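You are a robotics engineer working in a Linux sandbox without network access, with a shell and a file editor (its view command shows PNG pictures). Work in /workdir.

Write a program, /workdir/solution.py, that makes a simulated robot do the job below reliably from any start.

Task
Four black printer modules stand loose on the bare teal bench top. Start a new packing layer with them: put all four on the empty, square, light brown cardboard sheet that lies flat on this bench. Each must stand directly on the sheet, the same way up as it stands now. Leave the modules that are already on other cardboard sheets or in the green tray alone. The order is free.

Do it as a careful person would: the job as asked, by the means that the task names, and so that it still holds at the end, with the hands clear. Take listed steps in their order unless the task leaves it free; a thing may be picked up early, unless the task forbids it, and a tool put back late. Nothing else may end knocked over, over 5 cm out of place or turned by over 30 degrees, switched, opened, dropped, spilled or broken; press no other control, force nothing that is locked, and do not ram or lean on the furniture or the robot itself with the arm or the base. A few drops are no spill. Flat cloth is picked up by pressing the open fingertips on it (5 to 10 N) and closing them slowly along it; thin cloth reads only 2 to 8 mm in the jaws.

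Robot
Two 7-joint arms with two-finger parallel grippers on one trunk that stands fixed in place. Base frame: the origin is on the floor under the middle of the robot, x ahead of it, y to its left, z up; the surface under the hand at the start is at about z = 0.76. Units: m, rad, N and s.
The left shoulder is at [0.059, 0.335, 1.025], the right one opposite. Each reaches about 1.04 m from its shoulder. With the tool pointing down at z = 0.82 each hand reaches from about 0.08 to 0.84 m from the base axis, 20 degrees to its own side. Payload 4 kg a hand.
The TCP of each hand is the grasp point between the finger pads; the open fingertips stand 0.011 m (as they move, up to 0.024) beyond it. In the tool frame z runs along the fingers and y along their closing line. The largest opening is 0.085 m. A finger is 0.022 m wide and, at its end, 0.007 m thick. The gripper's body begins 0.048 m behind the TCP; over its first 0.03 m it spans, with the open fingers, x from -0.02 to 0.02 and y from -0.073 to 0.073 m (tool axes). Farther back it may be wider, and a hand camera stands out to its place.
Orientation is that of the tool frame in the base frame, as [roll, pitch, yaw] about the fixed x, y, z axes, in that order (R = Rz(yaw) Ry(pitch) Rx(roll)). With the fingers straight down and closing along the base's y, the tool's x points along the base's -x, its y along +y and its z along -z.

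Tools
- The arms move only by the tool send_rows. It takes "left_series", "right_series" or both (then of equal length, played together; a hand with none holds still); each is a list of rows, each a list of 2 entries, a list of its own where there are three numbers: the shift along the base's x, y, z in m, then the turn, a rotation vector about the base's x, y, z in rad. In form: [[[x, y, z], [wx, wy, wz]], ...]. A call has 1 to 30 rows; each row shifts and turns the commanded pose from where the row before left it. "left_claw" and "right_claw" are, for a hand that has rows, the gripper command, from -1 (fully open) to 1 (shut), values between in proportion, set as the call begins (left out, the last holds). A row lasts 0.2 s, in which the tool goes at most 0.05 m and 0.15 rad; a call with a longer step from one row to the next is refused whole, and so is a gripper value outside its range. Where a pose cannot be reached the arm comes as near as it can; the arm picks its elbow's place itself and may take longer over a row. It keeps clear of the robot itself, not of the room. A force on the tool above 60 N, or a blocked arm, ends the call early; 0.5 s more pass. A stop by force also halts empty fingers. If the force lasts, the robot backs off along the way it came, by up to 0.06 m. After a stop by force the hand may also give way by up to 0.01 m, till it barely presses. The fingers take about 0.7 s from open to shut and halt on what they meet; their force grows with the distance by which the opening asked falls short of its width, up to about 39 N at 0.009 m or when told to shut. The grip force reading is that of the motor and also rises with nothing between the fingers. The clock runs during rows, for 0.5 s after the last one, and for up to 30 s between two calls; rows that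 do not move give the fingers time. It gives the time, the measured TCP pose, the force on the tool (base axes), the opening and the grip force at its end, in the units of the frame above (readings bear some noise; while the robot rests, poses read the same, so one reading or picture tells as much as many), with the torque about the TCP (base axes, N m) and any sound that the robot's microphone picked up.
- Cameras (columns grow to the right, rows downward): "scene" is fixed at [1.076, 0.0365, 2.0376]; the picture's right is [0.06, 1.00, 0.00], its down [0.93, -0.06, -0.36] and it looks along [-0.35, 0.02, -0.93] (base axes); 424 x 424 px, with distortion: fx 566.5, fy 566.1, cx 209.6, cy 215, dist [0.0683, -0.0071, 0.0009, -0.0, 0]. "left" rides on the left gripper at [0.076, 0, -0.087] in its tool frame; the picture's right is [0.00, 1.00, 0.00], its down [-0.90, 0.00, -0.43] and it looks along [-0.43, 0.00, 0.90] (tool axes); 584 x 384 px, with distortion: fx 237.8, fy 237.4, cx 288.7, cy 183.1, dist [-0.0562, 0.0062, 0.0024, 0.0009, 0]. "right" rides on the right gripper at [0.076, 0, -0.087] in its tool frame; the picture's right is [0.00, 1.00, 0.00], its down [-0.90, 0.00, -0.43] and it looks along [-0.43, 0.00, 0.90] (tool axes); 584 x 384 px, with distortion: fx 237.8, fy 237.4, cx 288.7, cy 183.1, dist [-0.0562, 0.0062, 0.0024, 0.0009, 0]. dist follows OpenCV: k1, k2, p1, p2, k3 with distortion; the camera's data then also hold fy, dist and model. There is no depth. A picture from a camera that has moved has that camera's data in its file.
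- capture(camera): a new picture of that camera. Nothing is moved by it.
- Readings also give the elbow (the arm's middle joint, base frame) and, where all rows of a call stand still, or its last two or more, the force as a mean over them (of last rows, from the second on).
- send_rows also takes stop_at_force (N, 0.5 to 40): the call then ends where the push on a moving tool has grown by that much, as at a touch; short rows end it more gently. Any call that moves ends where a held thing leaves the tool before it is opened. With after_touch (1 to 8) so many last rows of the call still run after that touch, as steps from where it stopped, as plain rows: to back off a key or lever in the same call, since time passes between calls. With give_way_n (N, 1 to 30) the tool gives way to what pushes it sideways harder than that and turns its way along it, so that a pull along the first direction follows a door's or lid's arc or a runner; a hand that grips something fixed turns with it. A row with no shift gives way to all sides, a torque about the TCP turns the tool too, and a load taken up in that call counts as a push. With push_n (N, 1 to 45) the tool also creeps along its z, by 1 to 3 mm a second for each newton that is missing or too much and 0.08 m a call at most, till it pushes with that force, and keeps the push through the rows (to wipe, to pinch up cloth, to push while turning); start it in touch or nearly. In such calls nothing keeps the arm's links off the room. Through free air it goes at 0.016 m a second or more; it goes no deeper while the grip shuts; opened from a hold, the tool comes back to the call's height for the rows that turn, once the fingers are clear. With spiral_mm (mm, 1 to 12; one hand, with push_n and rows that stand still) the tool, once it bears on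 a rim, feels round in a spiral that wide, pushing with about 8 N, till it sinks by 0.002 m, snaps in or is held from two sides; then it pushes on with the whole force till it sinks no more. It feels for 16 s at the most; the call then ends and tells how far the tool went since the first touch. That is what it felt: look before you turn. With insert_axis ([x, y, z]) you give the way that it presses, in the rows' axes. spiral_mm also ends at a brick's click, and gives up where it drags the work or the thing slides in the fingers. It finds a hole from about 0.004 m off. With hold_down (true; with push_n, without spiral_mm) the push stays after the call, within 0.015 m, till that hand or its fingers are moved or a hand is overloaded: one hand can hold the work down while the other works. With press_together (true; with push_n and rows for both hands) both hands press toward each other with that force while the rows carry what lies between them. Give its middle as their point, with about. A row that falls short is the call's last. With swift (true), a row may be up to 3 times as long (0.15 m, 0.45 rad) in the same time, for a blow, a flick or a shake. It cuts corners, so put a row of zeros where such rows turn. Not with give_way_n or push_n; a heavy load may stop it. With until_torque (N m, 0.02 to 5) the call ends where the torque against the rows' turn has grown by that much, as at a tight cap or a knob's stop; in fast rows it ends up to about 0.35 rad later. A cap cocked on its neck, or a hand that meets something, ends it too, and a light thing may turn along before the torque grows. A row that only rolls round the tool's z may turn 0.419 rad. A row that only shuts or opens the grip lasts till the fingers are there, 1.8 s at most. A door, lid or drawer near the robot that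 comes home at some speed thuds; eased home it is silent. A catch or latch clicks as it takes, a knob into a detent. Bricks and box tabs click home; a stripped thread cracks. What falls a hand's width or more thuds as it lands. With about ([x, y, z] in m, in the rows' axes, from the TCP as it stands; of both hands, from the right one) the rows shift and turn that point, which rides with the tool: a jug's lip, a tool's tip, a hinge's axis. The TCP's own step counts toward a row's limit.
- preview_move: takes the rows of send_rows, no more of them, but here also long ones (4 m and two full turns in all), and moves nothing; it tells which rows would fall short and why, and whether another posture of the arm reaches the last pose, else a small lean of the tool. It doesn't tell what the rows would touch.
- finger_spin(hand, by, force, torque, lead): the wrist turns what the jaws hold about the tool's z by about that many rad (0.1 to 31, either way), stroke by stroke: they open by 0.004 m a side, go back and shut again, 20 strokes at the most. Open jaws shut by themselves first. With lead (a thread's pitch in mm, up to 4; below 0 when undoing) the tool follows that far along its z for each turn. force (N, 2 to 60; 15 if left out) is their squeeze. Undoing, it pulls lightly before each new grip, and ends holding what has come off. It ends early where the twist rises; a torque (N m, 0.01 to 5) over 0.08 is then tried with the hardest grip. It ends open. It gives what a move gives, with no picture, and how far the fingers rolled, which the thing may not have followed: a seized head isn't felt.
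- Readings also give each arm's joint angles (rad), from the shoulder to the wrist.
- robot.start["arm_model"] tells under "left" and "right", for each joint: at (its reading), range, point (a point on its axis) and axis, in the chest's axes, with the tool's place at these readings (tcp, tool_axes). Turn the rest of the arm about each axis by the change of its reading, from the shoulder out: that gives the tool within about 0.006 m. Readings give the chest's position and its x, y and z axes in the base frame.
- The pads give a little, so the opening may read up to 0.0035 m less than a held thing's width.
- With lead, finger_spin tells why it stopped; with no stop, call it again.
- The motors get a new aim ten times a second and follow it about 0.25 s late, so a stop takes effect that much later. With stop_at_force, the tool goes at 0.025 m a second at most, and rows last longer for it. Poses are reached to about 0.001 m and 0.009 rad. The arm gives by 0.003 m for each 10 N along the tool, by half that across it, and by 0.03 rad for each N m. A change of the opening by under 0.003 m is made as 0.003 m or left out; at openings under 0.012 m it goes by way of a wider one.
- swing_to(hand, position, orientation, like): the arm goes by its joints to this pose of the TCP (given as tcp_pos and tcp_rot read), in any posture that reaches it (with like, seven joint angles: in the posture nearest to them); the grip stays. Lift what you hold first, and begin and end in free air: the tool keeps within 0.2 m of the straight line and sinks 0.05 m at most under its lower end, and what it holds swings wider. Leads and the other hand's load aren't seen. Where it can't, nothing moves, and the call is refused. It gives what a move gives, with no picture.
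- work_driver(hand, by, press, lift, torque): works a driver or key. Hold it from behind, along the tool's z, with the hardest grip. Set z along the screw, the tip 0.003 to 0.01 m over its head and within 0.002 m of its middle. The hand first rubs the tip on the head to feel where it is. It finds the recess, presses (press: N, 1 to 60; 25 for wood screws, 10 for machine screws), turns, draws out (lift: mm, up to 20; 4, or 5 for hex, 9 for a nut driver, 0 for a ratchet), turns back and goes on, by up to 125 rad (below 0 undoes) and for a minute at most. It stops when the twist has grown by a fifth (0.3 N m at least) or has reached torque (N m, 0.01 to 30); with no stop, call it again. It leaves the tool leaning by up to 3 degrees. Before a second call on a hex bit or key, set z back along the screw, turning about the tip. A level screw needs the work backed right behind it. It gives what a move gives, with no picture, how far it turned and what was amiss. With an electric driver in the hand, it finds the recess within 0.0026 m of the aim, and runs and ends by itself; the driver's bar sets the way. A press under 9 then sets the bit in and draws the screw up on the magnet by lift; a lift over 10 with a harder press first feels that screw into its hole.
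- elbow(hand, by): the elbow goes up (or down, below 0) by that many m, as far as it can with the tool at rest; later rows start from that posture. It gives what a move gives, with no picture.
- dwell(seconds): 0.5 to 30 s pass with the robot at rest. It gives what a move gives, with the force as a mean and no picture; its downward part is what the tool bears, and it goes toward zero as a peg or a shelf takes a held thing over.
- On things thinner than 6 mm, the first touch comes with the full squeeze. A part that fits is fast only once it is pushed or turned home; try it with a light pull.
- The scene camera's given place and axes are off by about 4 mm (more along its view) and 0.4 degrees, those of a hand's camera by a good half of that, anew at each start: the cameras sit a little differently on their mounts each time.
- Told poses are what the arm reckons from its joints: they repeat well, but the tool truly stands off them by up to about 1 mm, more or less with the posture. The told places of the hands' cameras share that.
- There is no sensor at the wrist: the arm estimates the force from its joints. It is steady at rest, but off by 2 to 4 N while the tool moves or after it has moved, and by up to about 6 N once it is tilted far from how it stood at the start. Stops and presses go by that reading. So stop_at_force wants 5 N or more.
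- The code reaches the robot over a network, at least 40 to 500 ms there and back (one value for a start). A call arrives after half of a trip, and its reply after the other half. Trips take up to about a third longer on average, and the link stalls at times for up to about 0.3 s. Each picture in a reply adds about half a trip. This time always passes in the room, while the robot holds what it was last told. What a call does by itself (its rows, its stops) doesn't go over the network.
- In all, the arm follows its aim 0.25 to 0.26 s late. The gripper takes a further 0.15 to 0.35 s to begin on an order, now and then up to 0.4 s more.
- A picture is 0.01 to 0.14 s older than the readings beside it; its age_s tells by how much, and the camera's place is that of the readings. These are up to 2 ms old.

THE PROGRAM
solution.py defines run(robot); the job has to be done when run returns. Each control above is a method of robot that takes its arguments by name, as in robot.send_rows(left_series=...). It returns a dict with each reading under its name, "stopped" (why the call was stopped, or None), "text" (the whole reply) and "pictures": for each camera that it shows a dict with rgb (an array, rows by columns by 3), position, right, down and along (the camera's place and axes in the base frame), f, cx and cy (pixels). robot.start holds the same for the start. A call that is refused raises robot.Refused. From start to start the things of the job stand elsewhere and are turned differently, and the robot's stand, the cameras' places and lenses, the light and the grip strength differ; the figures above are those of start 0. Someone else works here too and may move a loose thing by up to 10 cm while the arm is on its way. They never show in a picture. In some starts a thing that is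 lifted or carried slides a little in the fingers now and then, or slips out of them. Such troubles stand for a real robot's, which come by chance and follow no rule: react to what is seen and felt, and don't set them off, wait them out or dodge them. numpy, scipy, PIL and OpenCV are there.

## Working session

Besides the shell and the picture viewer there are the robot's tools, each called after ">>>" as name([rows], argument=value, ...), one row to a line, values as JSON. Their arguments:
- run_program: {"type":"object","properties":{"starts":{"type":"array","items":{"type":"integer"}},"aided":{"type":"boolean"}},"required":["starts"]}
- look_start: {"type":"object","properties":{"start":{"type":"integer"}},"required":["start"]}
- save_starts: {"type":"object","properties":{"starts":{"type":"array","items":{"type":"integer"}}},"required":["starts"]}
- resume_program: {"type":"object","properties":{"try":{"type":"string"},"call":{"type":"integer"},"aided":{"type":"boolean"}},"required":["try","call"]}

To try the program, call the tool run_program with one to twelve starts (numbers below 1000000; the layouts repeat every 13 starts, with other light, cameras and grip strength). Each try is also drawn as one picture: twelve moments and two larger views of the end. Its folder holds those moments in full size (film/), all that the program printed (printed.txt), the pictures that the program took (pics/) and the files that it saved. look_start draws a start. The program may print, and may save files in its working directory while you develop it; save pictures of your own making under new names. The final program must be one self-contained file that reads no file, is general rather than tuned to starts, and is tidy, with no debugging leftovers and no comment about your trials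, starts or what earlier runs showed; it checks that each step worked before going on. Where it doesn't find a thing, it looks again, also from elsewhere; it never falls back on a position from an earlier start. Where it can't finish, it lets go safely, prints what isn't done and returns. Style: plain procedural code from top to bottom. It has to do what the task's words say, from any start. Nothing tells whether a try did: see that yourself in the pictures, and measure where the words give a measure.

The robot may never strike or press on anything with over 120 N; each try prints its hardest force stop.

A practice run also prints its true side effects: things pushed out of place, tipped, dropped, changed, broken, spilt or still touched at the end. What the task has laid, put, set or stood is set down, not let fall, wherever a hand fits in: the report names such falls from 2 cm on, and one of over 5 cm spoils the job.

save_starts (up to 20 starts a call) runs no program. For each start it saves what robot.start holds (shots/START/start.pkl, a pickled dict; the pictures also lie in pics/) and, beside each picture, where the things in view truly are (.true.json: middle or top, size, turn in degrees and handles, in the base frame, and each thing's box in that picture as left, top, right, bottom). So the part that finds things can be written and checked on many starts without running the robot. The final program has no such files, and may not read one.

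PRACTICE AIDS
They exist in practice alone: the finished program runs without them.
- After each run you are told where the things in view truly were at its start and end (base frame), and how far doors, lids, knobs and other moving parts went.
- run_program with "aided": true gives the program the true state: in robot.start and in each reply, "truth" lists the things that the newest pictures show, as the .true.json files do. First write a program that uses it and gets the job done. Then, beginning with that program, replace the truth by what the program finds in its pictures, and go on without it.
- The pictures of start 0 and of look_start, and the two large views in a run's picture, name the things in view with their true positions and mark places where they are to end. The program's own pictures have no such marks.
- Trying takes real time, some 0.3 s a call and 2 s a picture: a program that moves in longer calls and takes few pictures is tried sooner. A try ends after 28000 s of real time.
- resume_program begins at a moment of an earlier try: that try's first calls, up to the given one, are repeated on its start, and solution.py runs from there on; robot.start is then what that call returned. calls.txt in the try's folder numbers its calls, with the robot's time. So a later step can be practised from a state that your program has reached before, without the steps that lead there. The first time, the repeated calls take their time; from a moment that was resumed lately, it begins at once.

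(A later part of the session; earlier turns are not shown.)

View /workdir/dev/m1.png

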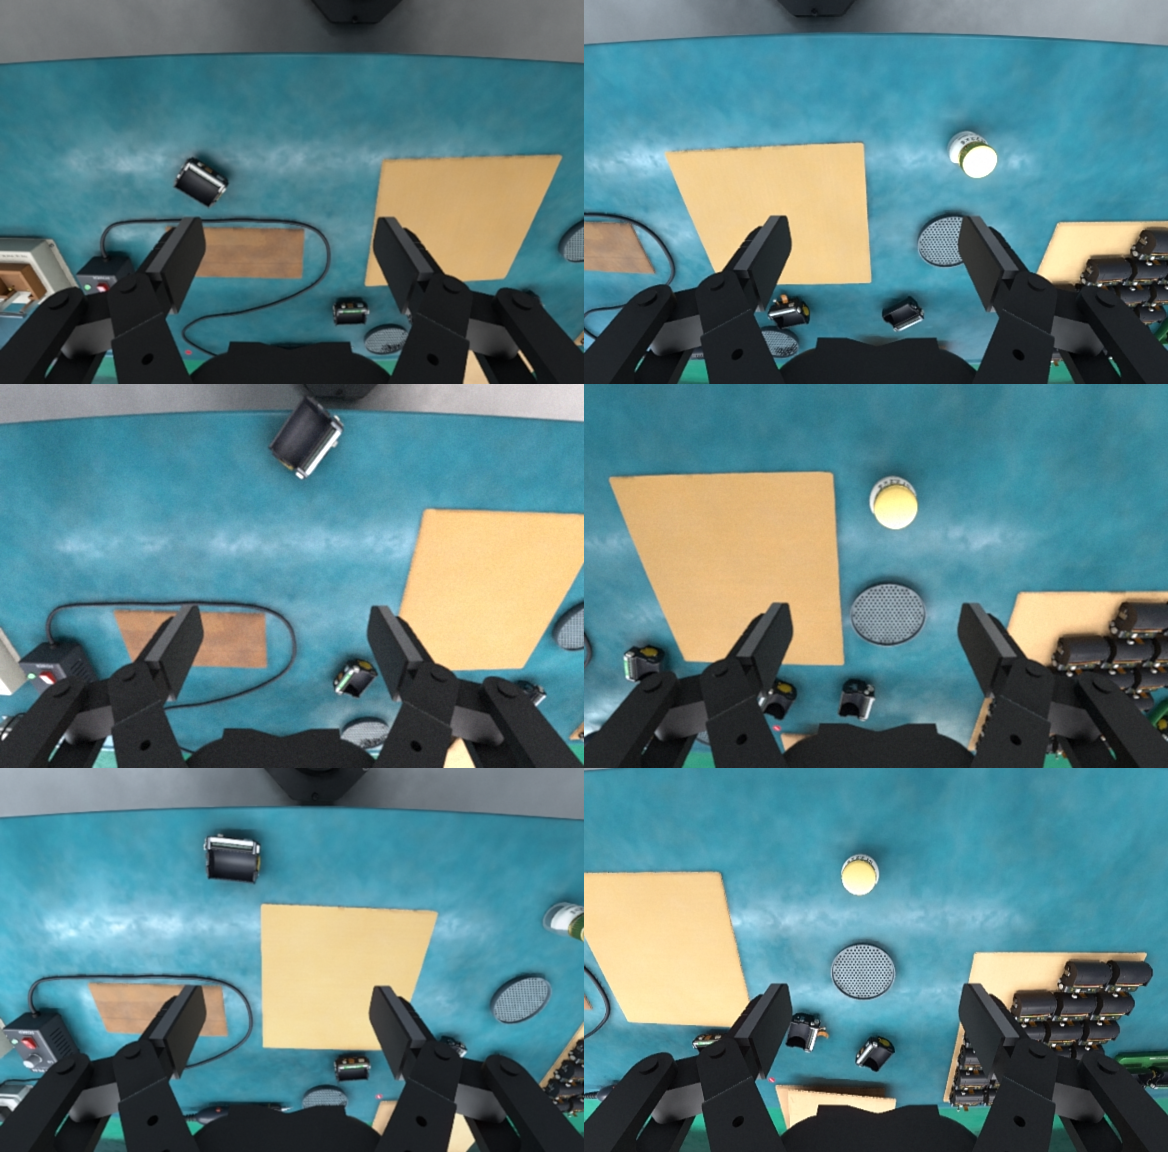

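View /workdir/dev/m2.png

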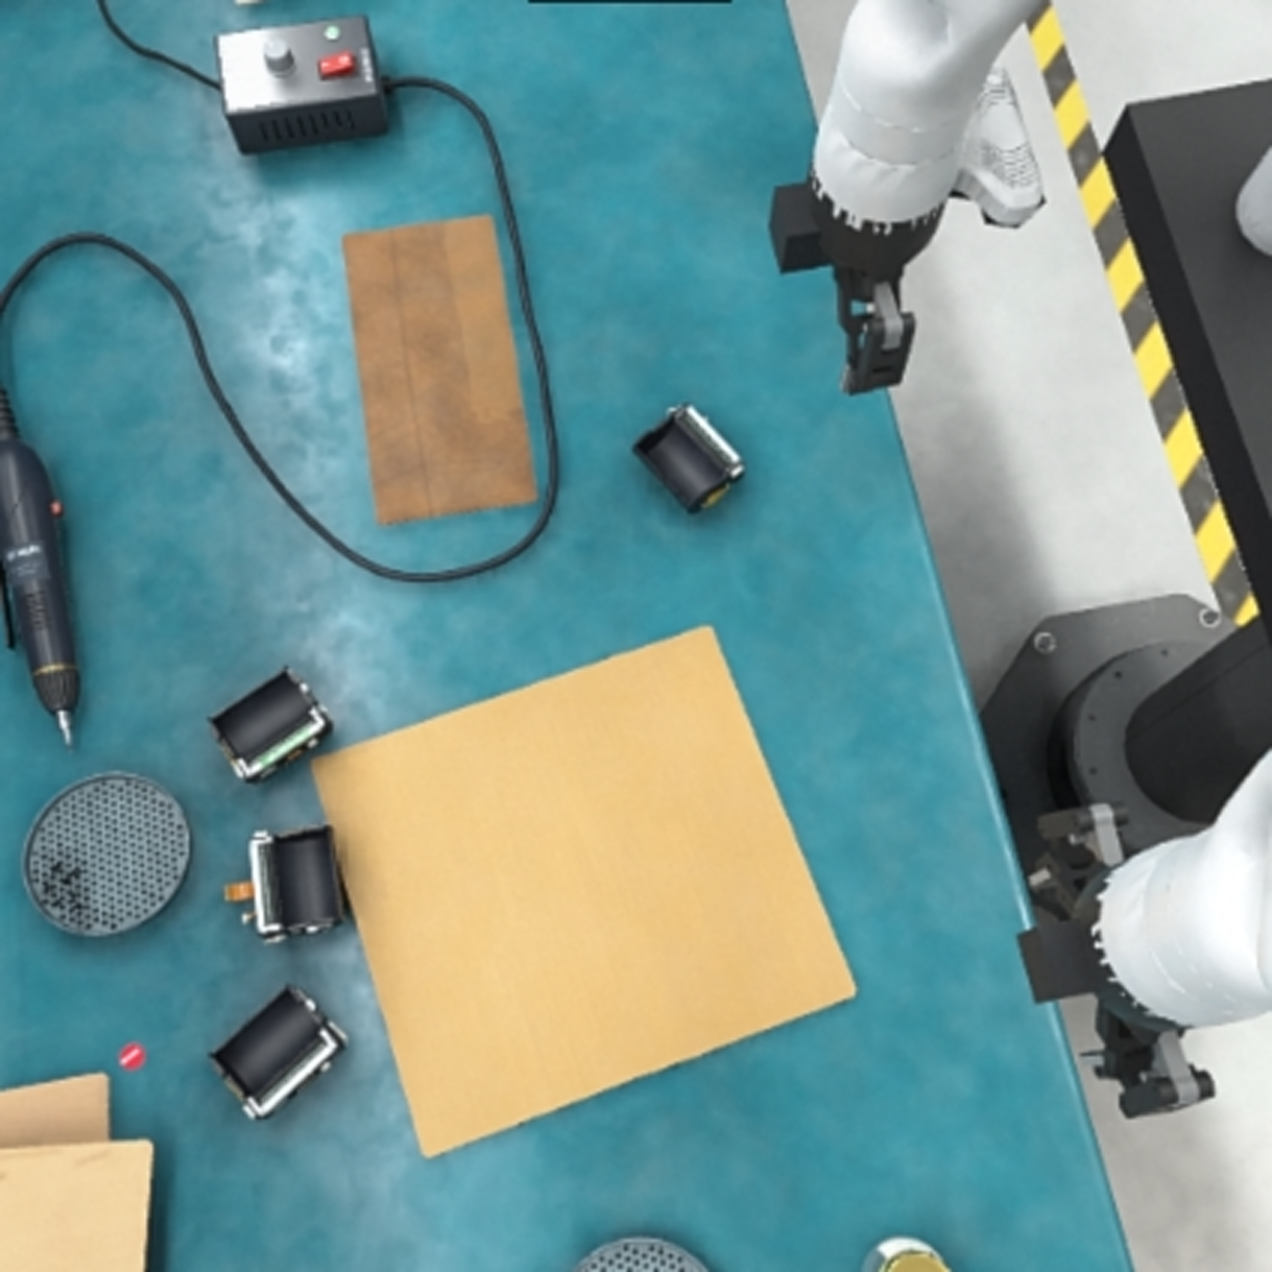

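```bash
cd /workdir; cat > solution.py <<'E'
import numpy as np, pickle
from scipy.spatial.transform import Rotation as Rot

def pose(st,h):
    return np.array(st[h+'_tcp_pos']), Rot.from_euler('xyz',st[h+'_tcp_rot']).as_matrix()
def toolR(az,tilt):
    # camera on the side az points to
    return (Rot.from_euler('z',az)*Rot.from_euler('y',-tilt)*Rot.from_euler('x',np.pi)).as_matrix()
def move(robot,st,h,p,R,step=0.04,**kw):
    p0,R0=pose(st,h)
    w=Rot.from_matrix(R@R0.T).as_rotvec(); d=np.array(p)-p0
    n=int(max(1,np.ceil(np.linalg.norm(d)/step),np.ceil(np.linalg.norm(w)/0.14)))
    rows=[[list(d/n),list(w/n)]]*n
    while rows:
        st=robot.send_rows(**{h+'_series':rows[:30]},**kw); rows=rows[30:]
    return st
def run(robot):
    st=robot.start
    m=[t for t in st['truth'] if t['name']=='printer module' and t['centre'][0]<0.7][0]
    print(m)
    c=np.array(m['centre']); out=[]
    for az,tilt,back in [(180,0,0.09),(180,0,0.04),(135,0,0.04),(90,0,0.04),(45,0,0.04),(0,0,0.04),(0,25,0.06),(-45,25,0.06),(-90,0,0.04)]:
        R=toolR(np.radians(az),np.radians(tilt))
        st=move(robot,st,'right',c-R[:,2]*back,R)
        print(st['text']); print(st['pictures'].keys())
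        r=robot.capture(camera='right')
        print(r['text'], r['pictures'].keys(), r.keys())
        out.append(r)
    r=robot.capture(camera='scene'); out.append(r)
    pickle.dump(out,open('close.pkl','wb'))
E
```

```text
(no output)
```

>>> run_program(starts=[0], aided=true)

```text
start 0: the program ran to its end; ended at 18 s after 19 calls; force stops 0; side effects: none; picture: runs/002_start0/film.png
truly, at the start (base frame, m): printer module middle [0.598, -0.169, 0.776], turned 104.0 degrees; square cardboard sheet middle [0.678, 0.065, 0.761], turned -90.0 degrees; printer module middle [0.87, 0.318, 0.776], turned -167.0 degrees; printer module middle [0.872, 0.057, 0.776], turned -155.0 degrees; tested printer module middle [0.889, -0.068, 0.776], turned -131.0 degrees; screw jar lid middle [0.53, 0.35, 0.814], turned -90.0 degrees; screw jar middle [0.53, 0.35, 0.789], turned -90.0 degrees; spare screw tray middle [0.7, 0.35, 0.767], turned -90.0 degrees; cardboard offcut middle [0.73, -0.362, 0.761], turned -91.0 degrees; screwdriver cord middle [0.807, -0.388, 0.766]
truly, at the end (base frame, m): printer module middle [0.598, -0.169, 0.776], turned 104.0 degrees; square cardboard sheet middle [0.678, 0.065, 0.761], turned -90.0 degrees; printer module middle [0.87, 0.318, 0.776], turned -167.0 degrees; printer module middle [0.872, 0.057, 0.776], turned -155.0 degrees; tested printer module middle [0.889, -0.068, 0.776], turned -131.0 degrees; cardboard offcut middle [0.73, -0.362, 0.761], turned -91.0 degrees; screw jar lid middle [0.53, 0.35, 0.814], turned -90.0 degrees; screw jar middle [0.53, 0.35, 0.789], turned -90.0 degrees; screwdriver cord middle [0.807, -0.388, 0.766]; spare screw tray middle [0.7, 0.35, 0.767],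 turned -90.0 degrees; screw tray middle [1.009, -0.016, 0.767], turned -90.0 degrees
th: 0.0853
left_finger_force: 0.0
left_joint angles: [-0.148, 0.52, -0.742, 1.417, 0.353, 1.339, 2.532]
left_elbow: [0.2621, 0.367, 1.3921]
right_tcp_pos: [0.5735, -0.1691, 0.8306]
right_tcp_rot: [-3.136, -0.438, -0.007]
right_force: [2.0, -0.4, -0.9]
right_wrist_torque: [0.05, 0.02, -0.1]
right_grip_width: 0.0853
right_finger_force: 0.1
right_joint angles: [0.539, 0.604, 0.206, 1.951, 0.239, 0.192, -0.623]
right_elbow: [0.2689, -0.211, 1.3702]
right joints allow a turn about the tool's z of: [3.84, -4.538]
chest position: [-0.0001, 0.0001, 1.0248]
chest axes: [[1.0, 0.0, 0.0], [0.0, 1.0, 0.0], [0.0, 0.0, 1.0]]
dict_keys([])
taken dict_keys(['right']) dict_keys(['stopped', 'text', 'taken', 'truth', 'pictures'])
time: 15.9
left_tcp_pos: [0.5105, 0.1873, 1.0124]
left_tcp_rot: [3.142, 0.002, -3.14]
left_force: [-0.2, 0.0, -1.5]
left_wrist_torque: [-0.01, -0.06, -0.05]
left_grip_width: 0.0853
left_finger_force: 0.0
left_joint angles: [-0.148, 0.52, -0.742, 1.417, 0.354, 1.339, 2.532]
left_elbow: [0.2621, 0.367, 1.3921]
right_tcp_pos: [0.5791, -0.1506, 0.8302]
right_tcp_rot: [3.14, -0.44, -0.784]
right_force: [0.8, 2.6, 0.1]
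right_wrist_torque: [-0.42, -0.04, -0.27]
right_grip_width: 0.0853
right_finger_force: 0.0
right_joint angles: [0.929, 0.806, 0.599, 1.635, 0.007, 0.672, -1.302]
right_elbow: [0.249, -0.0889, 1.3139]
right joints allow a turn about the tool's z of: [2.618, -5.236]
chest position: [-0.0001, 0.0001, 1.0248]
chest axes: [[1.0, 0.0, 0.0], [0.0, 1.0, 0.0], [0.0, 0.0, 1.0]]
dict_keys([])
taken dict_keys(['right']) dict_keys(['stopped', 'text', 'taken', 'truth', 'pictures'])
time: 18.0
left_tcp_pos: [0.5105, 0.1874, 1.0125]
left_tcp_rot: [3.142, 0.002, -3.14]
left_force: [-0.6, -0.5, -0.9]
left_wrist_torque: [0.06, -0.07, -0.07]
left_grip_width: 0.0853
left_finger_force: 0.1
left_joint angles: [-0.148, 0.52, -0.742, 1.417, 0.354, 1.337, 2.532]
left_elbow: [0.2621, 0.367, 1.3921]
right_tcp_pos: [0.5976, -0.1692, 0.8161]
right_tcp_rot: [3.141, 0.0, -1.571]
right_force: [0.7, -0.8, 0.2]
right_wrist_torque: [0.17, -0.05, -0.01]
right_grip_width: 0.0853
right_finger_force: 0.0
right_joint angles: [0.553, 0.855, 0.489, 1.398, -0.436, 0.997, -1.539]
right_elbow: [0.3349, -0.1669, 1.299]
right joints allow a turn about the tool's z of: [1.92, -5.585]
chest position: [-0.0001, 0.0001, 1.0248]
chest axes: [[1.0, 0.0, 0.0], [0.0, 1.0, 0.0], [0.0, 0.0, 1.0]]
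dict_keys([])
taken dict_keys(['right']) dict_keys(['stopped', 'text', 'taken', 'truth', 'pictures'])
```

```bash
cd /workdir; ls -R runs/002_start0 | head -70; cat runs/002_start0/calls.txt; head -60 runs/002_start0/printed.txt
```

```text
runs/002_start0:
calls.txt
close.pkl
film
film.png
pics
printed.txt
solution.py

runs/002_start0/film:
00_0s.png
01_0s.png
02_7s.png
03_7s.png
04_12s.png
05_12s.png
06_18s.png
07_18s.png
08_18s.png
09_18s.png
10_18s.png
11_18s.png

runs/002_start0/pics:
000_left.json
000_left.png
000_right.json
000_right.png
000_scene.json
000_scene.png
002_right.json
002_right.png
004_right.json
004_right.png
007_right.json
007_right.png
009_right.json
009_right.png
011_right.json
011_right.png
014_right.json
014_right.png
016_right.json
016_right.png
018_right.json
018_right.png
021_right.json
021_right.png
022_scene.json
022_scene.png
1 2.5 s send_rows
2 2.6 s capture
3 3.8 s send_rows
4 3.9 s capture
5 6.5 s send_rows
6 6.6 s capture
7 8.5 s send_rows
8 8.6 s capture
9 10.4 s send_rows
10 10.5 s capture
11 12.4 s send_rows
12 12.5 s capture
13 13.9 s send_rows
14 14.0 s capture
15 15.9 s send_rows
16 16.0 s capture
17 18.0 s send_rows
18 18.1 s capture
19 18.3 s capture
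{'name': 'printer module', 'centre': [0.598, -0.169, 0.776], 'size': [0.071, 0.06, 0.032], 'yaw': 104.0, 'tilt': 0, 'foot_top_z': [0.76, 0.792]}
time: 2.5
left_tcp_pos: [0.5105, 0.1873, 1.0125]
left_tcp_rot: [3.142, 0.002, -3.14]
left_force: [-0.7, 1.5, -1.0]
left_wrist_torque: [-0.24, -0.14, -0.04]
left_grip_width: 0.0853
left_finger_force: 0.0
left_joint angles: [-0.148, 0.52, -0.742, 1.417, 0.354, 1.339, 2.532]
left_elbow: [0.2621, 0.367, 1.3921]
right_tcp_pos: [0.5977, -0.1693, 0.8663]
right_tcp_rot: [-3.142, 0.002, 3.141]
right_force: [-1.6, -0.7, -1.6]
right_wrist_torque: [0.11, -0.26, -0.15]
right_grip_width: 0.0853
right_finger_force: 0.1
right_joint angles: [-0.133, 0.929, -0.876, 1.316, 0.717, 1.216, 2.358]
right_elbow: [0.3901, -0.3818, 1.2811]
right joints allow a turn about the tool's z of: [6.283, -0.873]
chest position: [-0.0001, 0.0001, 1.0248]
chest axes: [[1.0, 0.0, 0.0], [0.0, 1.0, 0.0], [0.0, 0.0, 1.0]]
dict_keys([])
taken dict_keys(['right']) dict_keys(['stopped', 'text', 'taken', 'truth', 'pictures'])
time: 3.8
left_tcp_pos: [0.5105, 0.1873, 1.0125]
left_tcp_rot: [3.142, 0.002, -3.14]
left_force: [-0.1, 1.7, -1.4]
left_wrist_torque: [-0.25, -0.05, -0.05]
left_grip_width: 0.0853
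left_finger_force: 0.0
left_joint angles: [-0.148, 0.52, -0.742, 1.417, 0.354, 1.339, 2.532]
left_elbow: [0.2621, 0.367, 1.3921]
right_tcp_pos: [0.5983, -0.1686, 0.8161]
right_tcp_rot: [-3.14, 0.0, 3.141]
right_force: [1.9, 0.7, 0.3]
right_wrist_torque: [-0.07, 0.17, -0.01]
right_grip_width: 0.0853
right_finger_force: 0.1
right_joint angles: [-0.12, 0.995, -0.834, 1.358, 0.761, 1.122, 2.327]
right_elbow: [0.4068, -0.3792, 1.2578]
right joints allow a turn about the tool's z of: [6.283, -0.873]
chest position: [-0.0001, 0.0001, 1.0248]
chest axes: [[1.0, 0.0, 0.0], [0.0, 1.0, 0.0], [0.0, 0.0, 1.0]]
dict_keys([])
taken dict_keys(['right']) dict_keys(['stopped', 'text', 'taken', 'truth', 'pictures'])
time: 6.5
left_tcp_pos: [0.5105, 0.1873, 1.0125]
left_tcp_rot: [3.142, 0.002, -3.14]
left_force: [-0.4, 1.5, -1.5]
left_wrist_torque: [-0.25, -0.07, -0.07]
left_grip_width: 0.0853
left_finger_force: 0.0
left_joint angles: [-0.148, 0.52, -0.742, 1.417, 0.354, 1.339, 2.532]
left_elbow: [0.2621, 0.367, 1.3921]
right_tcp_pos: [0.5976, -0.1697, 0.8161]
right_tcp_rot: [-3.138, -0.002, 2.361]
right_force: [0.7, -0.3, -1.7]
right_wrist_torque: [0.09, -0.03, -0.07]
right_grip_width: 0.0853
right_finger_force: 0.1
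```

View /workdir/runs/002_start0/film.png

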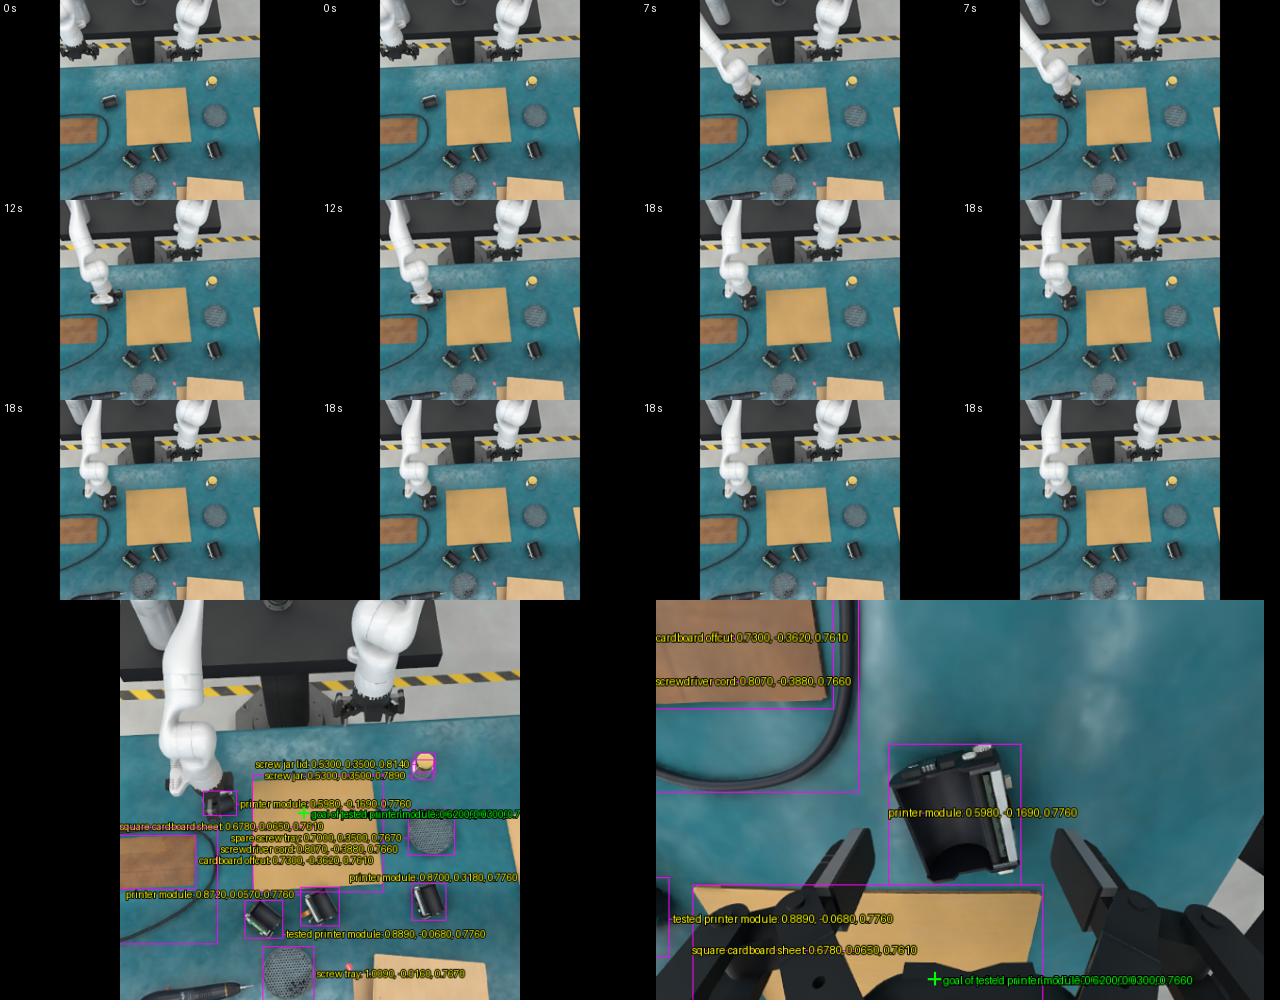

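```bash
cd /workdir; cat > dev/m3.py <<'E'
import pickle,cv2,numpy as np
o=pickle.load(open('runs/002_start0/close.pkl','rb'))
ims=[cv2.resize(r['pictures']['right']['rgb'][90:300,185:395,::-1],None,fx=2.4,fy=2.4,interpolation=cv2.INTER_CUBIC) for r in o[:9]]
ims=[(255*(i/255.)**0.6).astype(np.uint8) for i in ims]
cv2.imwrite('dev/m1.png',np.vstack([np.hstack(ims[i:i+3]) for i in (0,3,6)]))
print(o[0]['truth']); print(o[0]['taken'])
E
python3 dev/m3.py; grep -n "angles\|allow" runs/002_start0/printed.txt | grep right
```

```text
[{'name': 'printer module', 'centre': [0.598, -0.169, 0.776], 'size': [0.071, 0.06, 0.032], 'yaw': 104.0, 'tilt': 0, 'foot_top_z': [0.76, 0.792]}, {'name': 'square cardboard sheet', 'centre': [0.678, 0.065, 0.761], 'size': [0.31, 0.285, 0.003], 'yaw': -90.0, 'tilt': 0, 'foot_top_z': [0.76, 0.763]}, {'name': 'printer module', 'centre': [0.87, 0.318, 0.776], 'size': [0.071, 0.06, 0.032], 'yaw': -167.0, 'tilt': 0, 'foot_top_z': [0.76, 0.792]}, {'name': 'printer module', 'centre': [0.872, 0.057, 0.776], 'size': [0.071, 0.08, 0.032], 'yaw': -155.0, 'tilt': 0, 'foot_top_z': [0.76, 0.792]}, {'name': 'tested printer module', 'centre': [0.889, -0.068, 0.776], 'size': [0.071, 0.06, 0.032], 'yaw': -131.0, 'tilt': 0, 'foot_top_z': [0.76, 0.792]}, {'name': 'screw jar lid', 'centre': [0.53, 0.35, 0.814], 'size': [0.044, 0.044, 0.015], 'yaw': -90.0, 'tilt': 0, 'foot_top_z': [0.806, 0.821]}, {'name': 'cardboard offcut', 'centre': [0.73, -0.362, 0.761], 'size': [0.26, 0.125, 0.003], 'yaw': -91.0, 'tilt': 0, 'foot_top_z': [0.76, 0.763]}, {'name': 'screw jar', 'centre': [0.53, 0.35, 0.789], 'size': [0.052, 0.052, 0.058], 'yaw': -90.0, 'tilt': 0, 'foot_top_z': [0.76, 0.818]}, {'name': 'screwdriver cord', 'centre': [0.807, -0.388, 0.766], 'corners': [[1.035, -0.507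, 0.765], [1.061, -0.388, 0.786], [0.673, -0.209, 0.764], [0.673, -0.606, 0.766]], 'top_z': 0.787}, {'name': 'spare screw tray', 'centre': [0.7, 0.35, 0.767], 'size': [0.113, 0.113, 0.014], 'yaw': -90.0, 'tilt': 0, 'foot_top_z': [0.76, 0.774]}]

17:right_joint angles: [-0.133, 0.929, -0.876, 1.316, 0.717, 1.216, 2.358]
19:right joints allow a turn about the tool's z of: [6.283, -0.873]
39:right_joint angles: [-0.12, 0.995, -0.834, 1.358, 0.761, 1.122, 2.327]
41:right joints allow a turn about the tool's z of: [6.283, -0.873]
61:right_joint angles: [-0.058, 0.937, -0.677, 1.361, 0.618, 1.059, 1.639]
63:right joints allow a turn about the tool's z of: [5.76, -1.745]
83:right_joint angles: [0.038, 0.881, -0.48, 1.377, 0.447, 0.986, 0.953]
85:right joints allow a turn about the tool's z of: [5.061, -2.443]
105:right_joint angles: [0.129, 0.846, -0.288, 1.375, 0.255, 0.956, 0.314]
107:right joints allow a turn about the tool's z of: [4.189, -3.316]
127:right_joint angles: [0.246, 0.827, -0.079, 1.377, 0.072, 0.942, -0.339]
129:right joints allow a turn about the tool's z of: [3.491, -4.014]
149:right_joint angles: [0.539, 0.604, 0.206, 1.951, 0.239, 0.192, -0.623]
151:right joints allow a turn about the tool's z of: [3.84, -4.538]
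171:right_joint angles: [0.929, 0.806, 0.599, 1.635, 0.007, 0.672, -1.302]
173:right joints allow a turn about the tool's z of: [2.618, -5.236]
193:right_joint angles: [0.553, 0.855, 0.489, 1.398, -0.436, 0.997, -1.539]
195:right joints allow a turn about the tool's z of: [1.92, -5.585]
```

View /workdir/dev/m1.png

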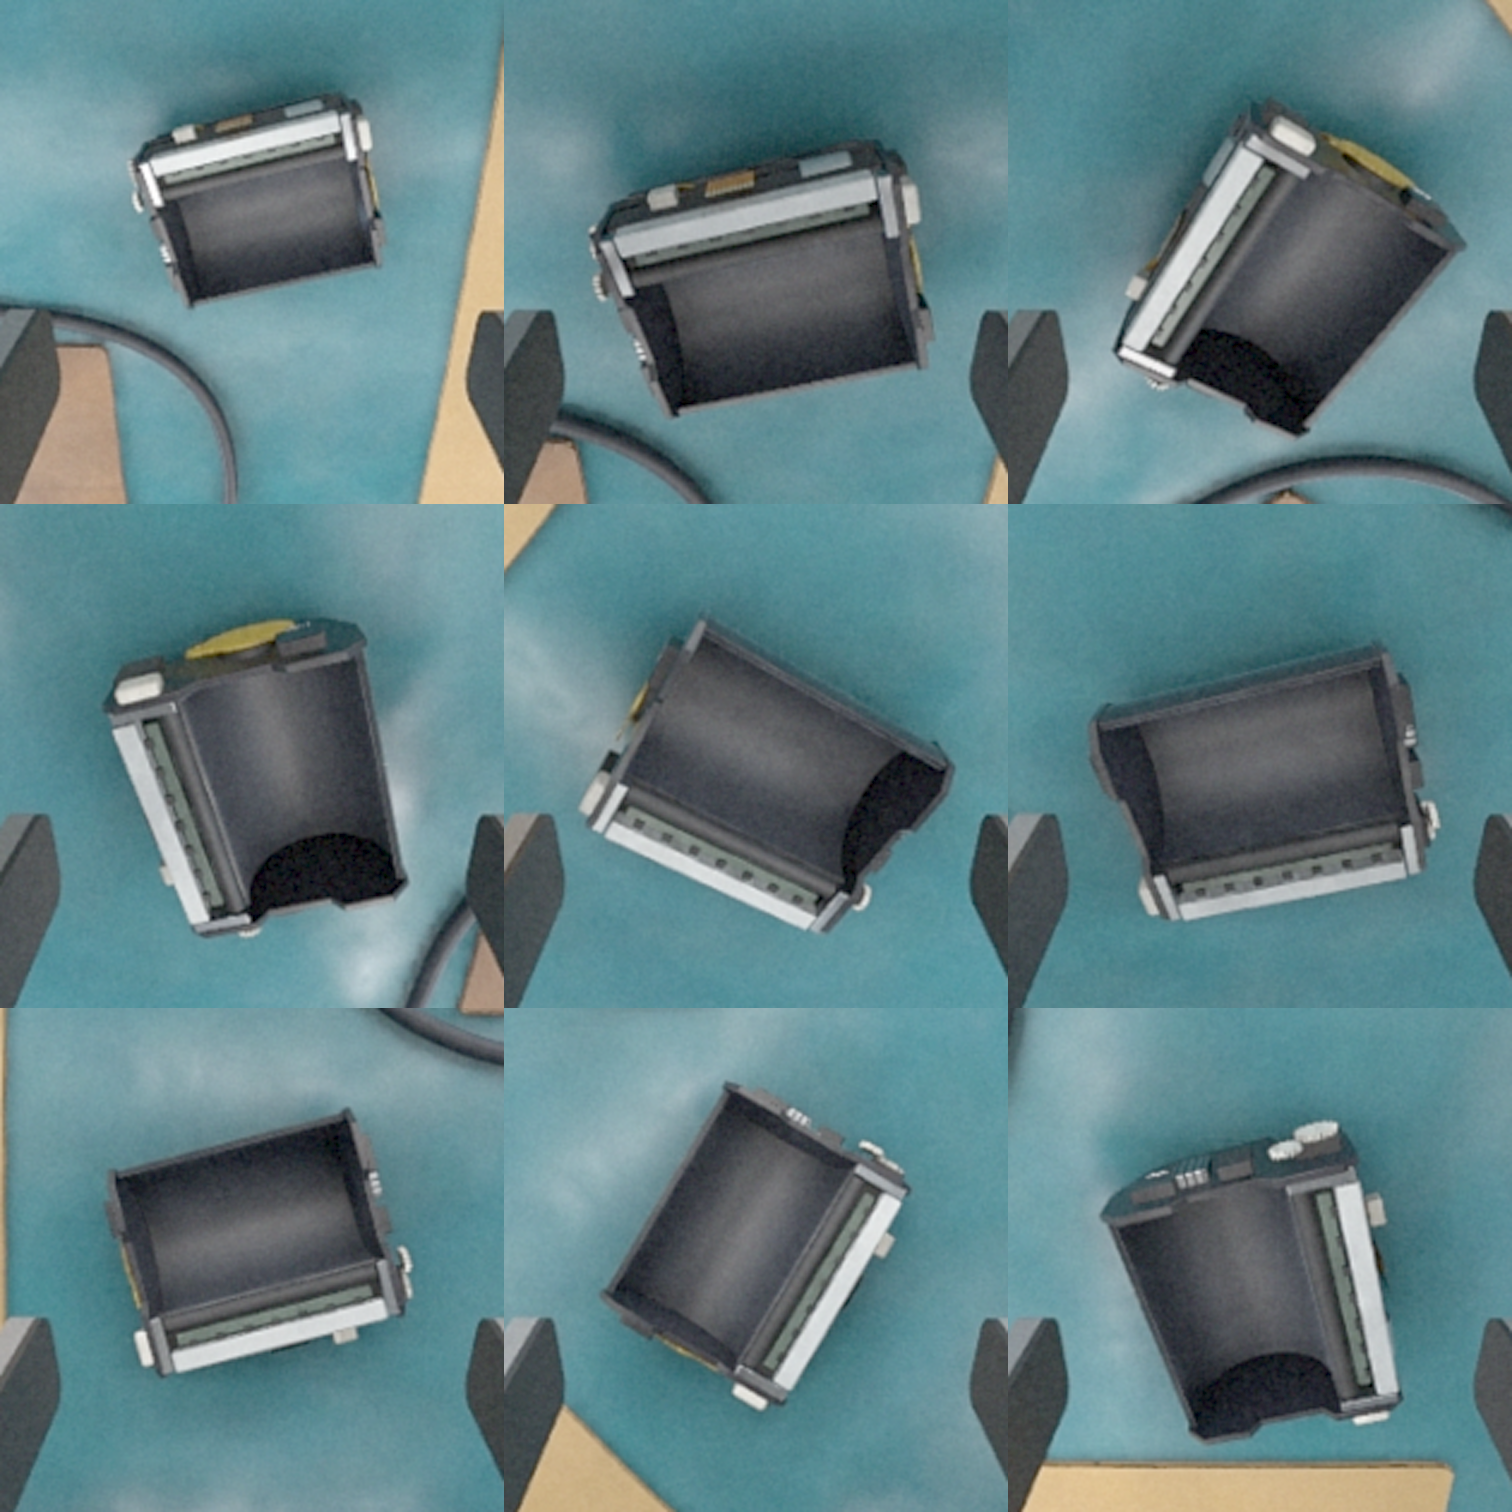

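```bash
cd /workdir; cat > dev/reach.py <<'E'
import json,pickle,numpy as np
from scipy.spatial.transform import Rotation as Rot
d=pickle.load(open('shots/0/start.pkl','rb'))
P=np.array(d['arm_model']['left']['point']);print(np.linalg.norm(np.diff(P,axis=0),axis=1), np.linalg.norm(P[3]-P[1]),np.linalg.norm(P[5]-P[3]),np.linalg.norm(np.array(d['arm_model']['left']['tcp'])-P[5]))
for s in range(13):
    th=[t for t in json.load(open(f'shots/{s}/pics/000_scene.true.json'))['things'] if 'printer module' in t['name'] and t['centre'][2]<0.777]
    for t in th:
        c=np.array(t['centre']); res=[]
        for ax in (0,1):
            for h,sy in (('L',.335),('R',-.335)):
                sh=np.array([0.059,sy,1.025]); best=None
                for k in (0,1):
                    az=np.radians(t['yaw']+90+90*ax+180*k)
                    for tilt in range(0,80):
                        z=np.array([np.cos(az)*np.sin(np.radians(tilt)),np.sin(az)*np.sin(np.radians(tilt)),-np.cos(np.radians(tilt))])
                        if np.linalg.norm(c-0.3095*z-sh)<0.725:
                            if best is None or tilt<best: best=tilt
                            break
                res.append(f"{'71' if ax==0 else '60'}{h}:{best}")
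        print(s,t['centre'][:2],t['size'][1],t['yaw'],*res)
E
python3 dev/reach.py
```

```text
[0.12851183 0.21049496 0.21047646 0.20855323 0.10593267 0.16740015] 0.42080158032022646 0.3144539075921938 0.30950027463638863
0 [0.598, -0.169] 0.06 104.0 71L:6 71R:0 60L:4 60R:0
0 [0.87, 0.318] 0.06 -167.0 71L:None 71R:None 60L:18 60R:None
0 [0.872, 0.057] 0.08 -155.0 71L:46 71R:None 60L:42 60R:36
0 [0.889, -0.068] 0.06 -131.0 71L:42 71R:None 60L:None 60R:36
1 [0.567, -0.4] 0.06 52.0 71L:36 71R:0 60L:None 60R:0
1 [0.882, 0.278] 0.06 -51.0 71L:29 71R:None 60L:32 60R:None
1 [0.876, 0.037] 0.08 109.0 71L:41 71R:35 60L:None 60R:None
1 [0.886, -0.125] 0.06 93.0 71L:None 71R:26 60L:None 60R:None
2 [0.474, -0.235] 0.06 145.0 71L:0 71R:0 60L:0 60R:0
2 [0.883, 0.204] 0.06 8.0 71L:None 71R:None 60L:23 60R:None
2 [0.884, 0.058] 0.08 -143.0 71L:37 71R:None 60L:None 60R:39
2 [0.819, -0.134] 0.06 82.0 71L:38 71R:13 60L:None 60R:None
3 [0.487, -0.067] 0.06 158.0 71L:0 71R:0 60L:0 60R:0
3 [0.923, 0.433] 0.06 176.0 71L:None 71R:None 60L:29 60R:None
3 [0.97, 0.156] 0.08 95.0 71L:44 71R:None 60L:None 60R:None
3 [0.89, -0.075] 0.06 -3.0 71L:None 71R:None 60L:48 60R:31
4 [0.415, -0.171] 0.06 -37.0 71L:0 71R:0 60L:0 60R:0
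4 [0.882, 0.298] 0.06 -11.0 71L:None 71R:None 60L:20 60R:None
4 [0.88, 0.14] 0.08 151.0 71L:None 71R:None 60L:24 60R:None
4 [0.807, -0.071] 0.06 157.0 71L:None 71R:21 60L:25 60R:19
5 [0.483, -0.398] 0.06 -11.0 71L:35 71R:0 60L:44 60R:0
5 [0.842, 0.383] 0.06 145.0 71L:20 71R:None 60L:16 60R:None
5 [0.882, 0.058] 0.08 -166.0 71L:None 71R:None 60L:36 60R:39
5 [0.877, -0.091] 0.06 -109.0 71L:41 71R:33 60L:None 60R:None
6 [0.412, -0.141] 0.06 -96.0 71L:0 71R:0 60L:0 60R:0
6 [0.889, 0.427] 0.06 45.0 71L:42 71R:None 60L:29 60R:None
6 [0.91, 0.15] 0.08 -70.0 71L:36 71R:59 60L:None 60R:None
6 [0.696, -0.072] 0.06 43.0 71L:7 71R:0 60L:None 60R:0
7 [0.601, -0.187] 0.06 119.0 71L:26 71R:0 60L:6 60R:0
7 [0.954, 0.19] 0.06 33.0 71L:None 71R:None 60L:None 60R:None
7 [0.942, 0.08] 0.08 -90.0 71L:42 71R:None 60L:None 60R:None
7 [0.937, -0.033] 0.06 26.0 71L:None 71R:None 60L:None 60R:42
8 [0.446, -0.314] 0.06 -10.0 71L:9 71R:0 60L:10 60R:0
8 [0.826, 0.358] 0.06 -115.0 71L:10 71R:None 60L:22 60R:None
8 [0.906, 0.22] 0.08 -102.0 71L:26 71R:None 60L:None 60R:None
8 [0.871, -0.083] 0.06 123.0 71L:None 71R:26 60L:48 60R:None
9 [0.398, -0.185] 0.06 84.0 71L:0 71R:0 60L:0 60R:0
9 [0.841, 0.369] 0.06 150.0 71L:24 71R:None 60L:14 60R:None
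9 [0.786, 0.238] 0.08 -18.0 71L:16 71R:60 60L:3 60R:None
9 [0.825, 0.032] 0.06 96.0 71L:22 71R:26 60L:None 60R:None
10 [0.572, -0.277] 0.06 -1.0 71L:20 71R:0 60L:24 60R:0
10 [0.902, 0.215] 0.06 -153.0 71L:None 71R:None 60L:32 60R:None
10 [0.877, 0.115] 0.08 -80.0 71L:27 71R:47 60L:None 60R:None
10 [0.898, -0.035] 0.06 -95.0 71L:42 71R:38 60L:None 60R:None
11 [0.584, -0.152] 0.06 63.0 71L:0 71R:0 60L:0 60R:0
11 [0.873, 0.433] 0.06 106.0 71L:19 71R:None 60L:None 60R:None
11 [0.903, 0.155] 0.08 -88.0 71L:28 71R:None 60L:None 60R:None
11 [0.92, -0.088] 0.06 -170.0 71L:None 71R:None 60L:None 60R:34
12 [0.517, -0.343] 0.06 -77.0 71L:None 71R:0 60L:20 60R:0
12 [0.923, 0.345] 0.06 -120.0 71L:33 71R:None 60L:None 60R:None
12 [0.892, 0.034] 0.08 175.0 71L:None 71R:None 60L:33 60R:46
12 [0.892, -0.101] 0.06 -32.0 71L:None 71R:43 60L:45 60R:54
```

```bash
cd /workdir; cat > dev/base.py <<'E'
import numpy as np, pickle
from scipy.spatial.transform import Rotation as Rot
D=np.radians
def pose(st,h):
    return np.array(st[h+'_tcp_pos']), Rot.from_euler('xyz',st[h+'_tcp_rot']).as_matrix()
def toolR(az,tilt):
    return (Rot.from_euler('z',az)*Rot.from_euler('y',-tilt)*Rot.from_euler('x',np.pi)).as_matrix()
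def move(robot,st,h,p,R,step=0.04,**kw):
    p0,R0=pose(st,h)
    w=Rot.from_matrix(R@R0.T).as_rotvec(); d=np.array(p)-p0
    n=int(max(1,np.ceil(np.linalg.norm(d)/step),np.ceil(np.linalg.norm(w)/0.14)))
    rows=[[list(d/n),list(w/n)]]*n
    while rows:
        st=robot.send_rows(**{h+'_series':rows[:30]},**kw); rows=rows[30:]
    return st
def claw(robot,h,v,n=1):
    return robot.send_rows(**{h+'_series':[[[0,0,0],[0,0,0]]]*n,h+'_claw':v})
def show(tag,st,h):
    print(tag,st['time'],st['stopped'],st[h+'_tcp_pos'],st[h+'_tcp_rot'],'F',st[h+'_force'],'w',st[h+'_grip_width'],st[h+'_finger_force'],'q',st[h+'_joint angles'],[k for k in st if 'sound' in k and print(st[k])])
def mods(r):
    return [(t['centre'],t['yaw'],t['tilt']) for t in r['truth'] if 'printer module' in t['name']]
E
cat dev/base.py > solution.py; cat >> solution.py <<'E'
def run(robot):
    st=robot.start
    m=[t for t in st['truth'] if t['name']=='printer module' and t['centre'][0]<0.7][0]
    c=np.array(m['centre']); yaw=D(m['yaw']); out=[]; h='right'
    def cap(cam):
        r=robot.capture(camera=cam); r['st']={k:v for k,v in st.items() if k!='pictures'}; out.append(r); return r
    # side views of the module
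    for az,tilt in [(104+90,-35),(104,-35),(14,-30),(-76,-35)]:
        R=toolR(D(az),0); st=move(robot,st,h,c+[0,0,0.12],R)
        R=toolR(D(az),D(tilt))
        st=move(robot,st,h,c-R[:,2]*0.04+[0,0,0.025],R); show('view',st,h); cap(h)
        R=toolR(D(az),0); st=move(robot,st,h,c+[0,0,0.12],R)
    # feel inside with shut fingers
    R=toolR(D(14),0); st=move(robot,st,h,c+[0,0,0.06],R); st=claw(robot,h,1,5); show('shut',st,h); cap(h)
    fy=np.array([-np.sin(yaw),np.cos(yaw),0])
    st=move(robot,st,h,c-fy*0.008+[0,0,0.012],R,step=0.003,stop_at_force=6); show('probe',st,h); print(st['text']); print(mods(cap(h)))
    st=move(robot,st,h,c+[0,0,0.06],R); st=claw(robot,h,-1,5)
    for az in (14,104):
        R=toolR(D(az),0); st=move(robot,st,h,c+[0,0,0.06],R)
        st=move(robot,st,h,c+[0,0,0.012],R,step=0.01); show('down',st,h);cap(h)
        st=claw(robot,h,1); show('grip',st,h); print(st['text']);print(mods(cap(h)))
        st=robot.dwell(seconds=1); show('dwell',st,h)
        st=move(robot,st,h,c+[0,0,0.027],R,step=0.01); show('lift',st,h); print(mods(cap(h)))
        st=robot.dwell(seconds=1); show('dwell',st,h)
        st=move(robot,st,h,c+[0,0,0.006],R,step=0.002,stop_at_force=6); show('set',st,h); print(st['text']); print(mods(cap(h)))
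        st=claw(robot,h,-1); show('open',st,h); print(mods(cap(h)))
        st=move(robot,st,h,c+[0,0,0.06],R)
    # look at the right hand with the left
    st=move(robot,st,h,[0.55,-0.05,0.92],toolR(0,0))
    st=move(robot,st,'left',[0.55,0.17,0.98],toolR(D(180),0))
    st=move(robot,st,'left',[0.55,0.17,0.98],toolR(D(90),0))
    st=move(robot,st,'left',[0.55,0.17,0.98],toolR(D(90),D(-60))); show('l',st,'left'); cap('left')
    st=move(robot,st,h,[0.55,-0.05,0.92],toolR(D(90),0)); cap('left')
    st=claw(robot,h,-0.5); show('part',st,h); cap('left')
    cap('scene')
    pickle.dump(out,open('close.pkl','wb'))
E
```

```text
(no output)
```

>>> run_program(starts=[0], aided=true)

```text
start 0: the program ran to its end; ended at 83 s after 61 calls; force stops 0; side effects: none; picture: runs/003_start0/film.png
truly, at the start (base frame, m): printer module middle [0.598, -0.169, 0.776], turned 104.0 degrees; square cardboard sheet middle [0.678, 0.065, 0.761], turned -90.0 degrees; printer module middle [0.87, 0.318, 0.776], turned -167.0 degrees; printer module middle [0.872, 0.057, 0.776], turned -155.0 degrees; tested printer module middle [0.889, -0.068, 0.776], turned -131.0 degrees; screw jar lid middle [0.53, 0.35, 0.814], turned -90.0 degrees; screw jar middle [0.53, 0.35, 0.789], turned -90.0 degrees; spare screw tray middle [0.7, 0.35, 0.767], turned -90.0 degrees; cardboard offcut middle [0.73, -0.362, 0.761], turned -91.0 degrees; screwdriver cord middle [0.807, -0.388, 0.766]
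truly, at the end (base frame, m): printer module middle [0.597, -0.17, 0.776], turned 104.0 degrees; square cardboard sheet middle [0.678, 0.065, 0.761], turned -90.0 degrees; printer module middle [0.87, 0.318, 0.776], turned -167.0 degrees; printer module middle [0.872, 0.057, 0.776], turned -155.0 degrees; tested printer module middle [0.889, -0.068, 0.776], turned -131.0 degrees; screw jar lid middle [0.53, 0.35, 0.814], turned -90.0 degrees; screw jar middle [0.53, 0.35, 0.789], turned -90.0 degrees; spare screw tray middle [0.7, 0.35, 0.767], turned -90.0 degrees; cardboard offcut middle [0.73, -0.362, 0.761], turned -91.0 degrees
truly, parts that move: direction switch slides from 0 (shut) to 8 (open) mm: -0 at the start, -0 to -0 on the way, -0 at the end
8.5 q [0.056, 0.918, -0.436, 1.382, 0.429, 0.937, 1.215] []
lift 63.0 None [0.5983, -0.1695, 0.8031] [-3.138, -0.002, 1.811] F [0.5, -0.3, 0.8] w 0.0575 38.5 q [0.051, 0.897, -0.445, 1.375, 0.419, 0.967, 1.222] []
[([0.598, -0.17, 0.791], 104.0, 0), ([0.87, 0.318, 0.776], -167.0, 0), ([0.872, 0.057, 0.776], -155.0, 0), ([0.889, -0.068, 0.776], -131.0, 0)]
dwell 64.8 None [0.5982, -0.1695, 0.8028] [-3.138, 0.0, 1.811] F [0.6, -0.2, 1.1] w 0.0575 38.4 q [0.051, 0.897, -0.445, 1.375, 0.419, 0.967, 1.222] []
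set 67.6 stopped in row 11 (right hand): the force on the tool changed by as much as was asked; the commanded pose now lies on the row's line, as far along as the tool got [0.5979, -0.169, 0.7883] [3.136, 0.002, 1.82] F [1.4, 1.0, 1.7] w 0.0575 39.2 q [0.056, 0.913, -0.436, 1.395, 0.435, 0.923, 1.216] []
time: 67.6
left_tcp_pos: [0.5105, 0.1874, 1.0125]
left_tcp_rot: [3.142, 0.002, -3.14]
left_force: [-1.6, -0.3, -0.6]
left_wrist_torque: [0.1, -0.19, -0.03]
left_grip_width: 0.0853
left_finger_force: 0.0
left_joint angles: [-0.148, 0.52, -0.742, 1.417, 0.354, 1.339, 2.532]
left_elbow: [0.2622, 0.3671, 1.392]
right_tcp_pos: [0.5979, -0.169, 0.7883]
right_tcp_rot: [3.136, 0.002, 1.82]
right_force: [1.4, 1.0, 1.7]
right_wrist_torque: [-0.13, 0.08, -0.04]
right_grip_width: 0.0575
right_finger_force: 39.2
right_joint angles: [0.056, 0.913, -0.436, 1.395, 0.435, 0.923, 1.216]
right_elbow: [0.3909, -0.317, 1.284]
right joints allow a turn about the tool's z of: [5.236, -2.269]
chest position: [-0.0001, 0.0001, 1.0248]
chest axes: [[1.0, 0.0, 0.0], [0.0, 1.0, 0.0], [0.0, 0.0, 1.0]]
stopped in row 11 (right hand): the force on the tool changed by as much as was asked; the commanded pose now lies on the row's line, as far along as the tool got
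[([0.597, -0.17, 0.776], 104.0, 0), ([0.87, 0.318, 0.776], -167.0, 0), ([0.872, 0.057, 0.776], -155.0, 0), ([0.889, -0.068, 0.776], -131.0, 0)]
open 69.0 None [0.5979, -0.169, 0.7882] [3.136, 0.002, 1.82] F [1.4, 1.2, 1.2] w 0.0853 0.1 q [0.056, 0.913, -0.436, 1.395, 0.435, 0.925, 1.216] []
[([0.597, -0.17, 0.776], 104.0, 0), ([0.87, 0.318, 0.776], -167.0, 0), ([0.872, 0.057, 0.776], -155.0, 0), ([0.889, -0.068, 0.776], -131.0, 0)]
l 78.2 None [0.5444, 0.1686, 0.9785] [-3.126, 0.135, 1.964] F [-1.1, -0.3, -0.5] w 0.0853 0.1 q [-0.258, 1.407, -2.173, 1.435, 1.461, 2.049, 3.056] []
part 82.8 None [0.5502, -0.0495, 0.9208] [3.138, 0.0, 1.576] F [-0.3, -0.3, -0.8] w 0.0645 0.1 q [0.312, 0.74, -0.401, 1.237, 0.288, 1.216, 0.859] []
```

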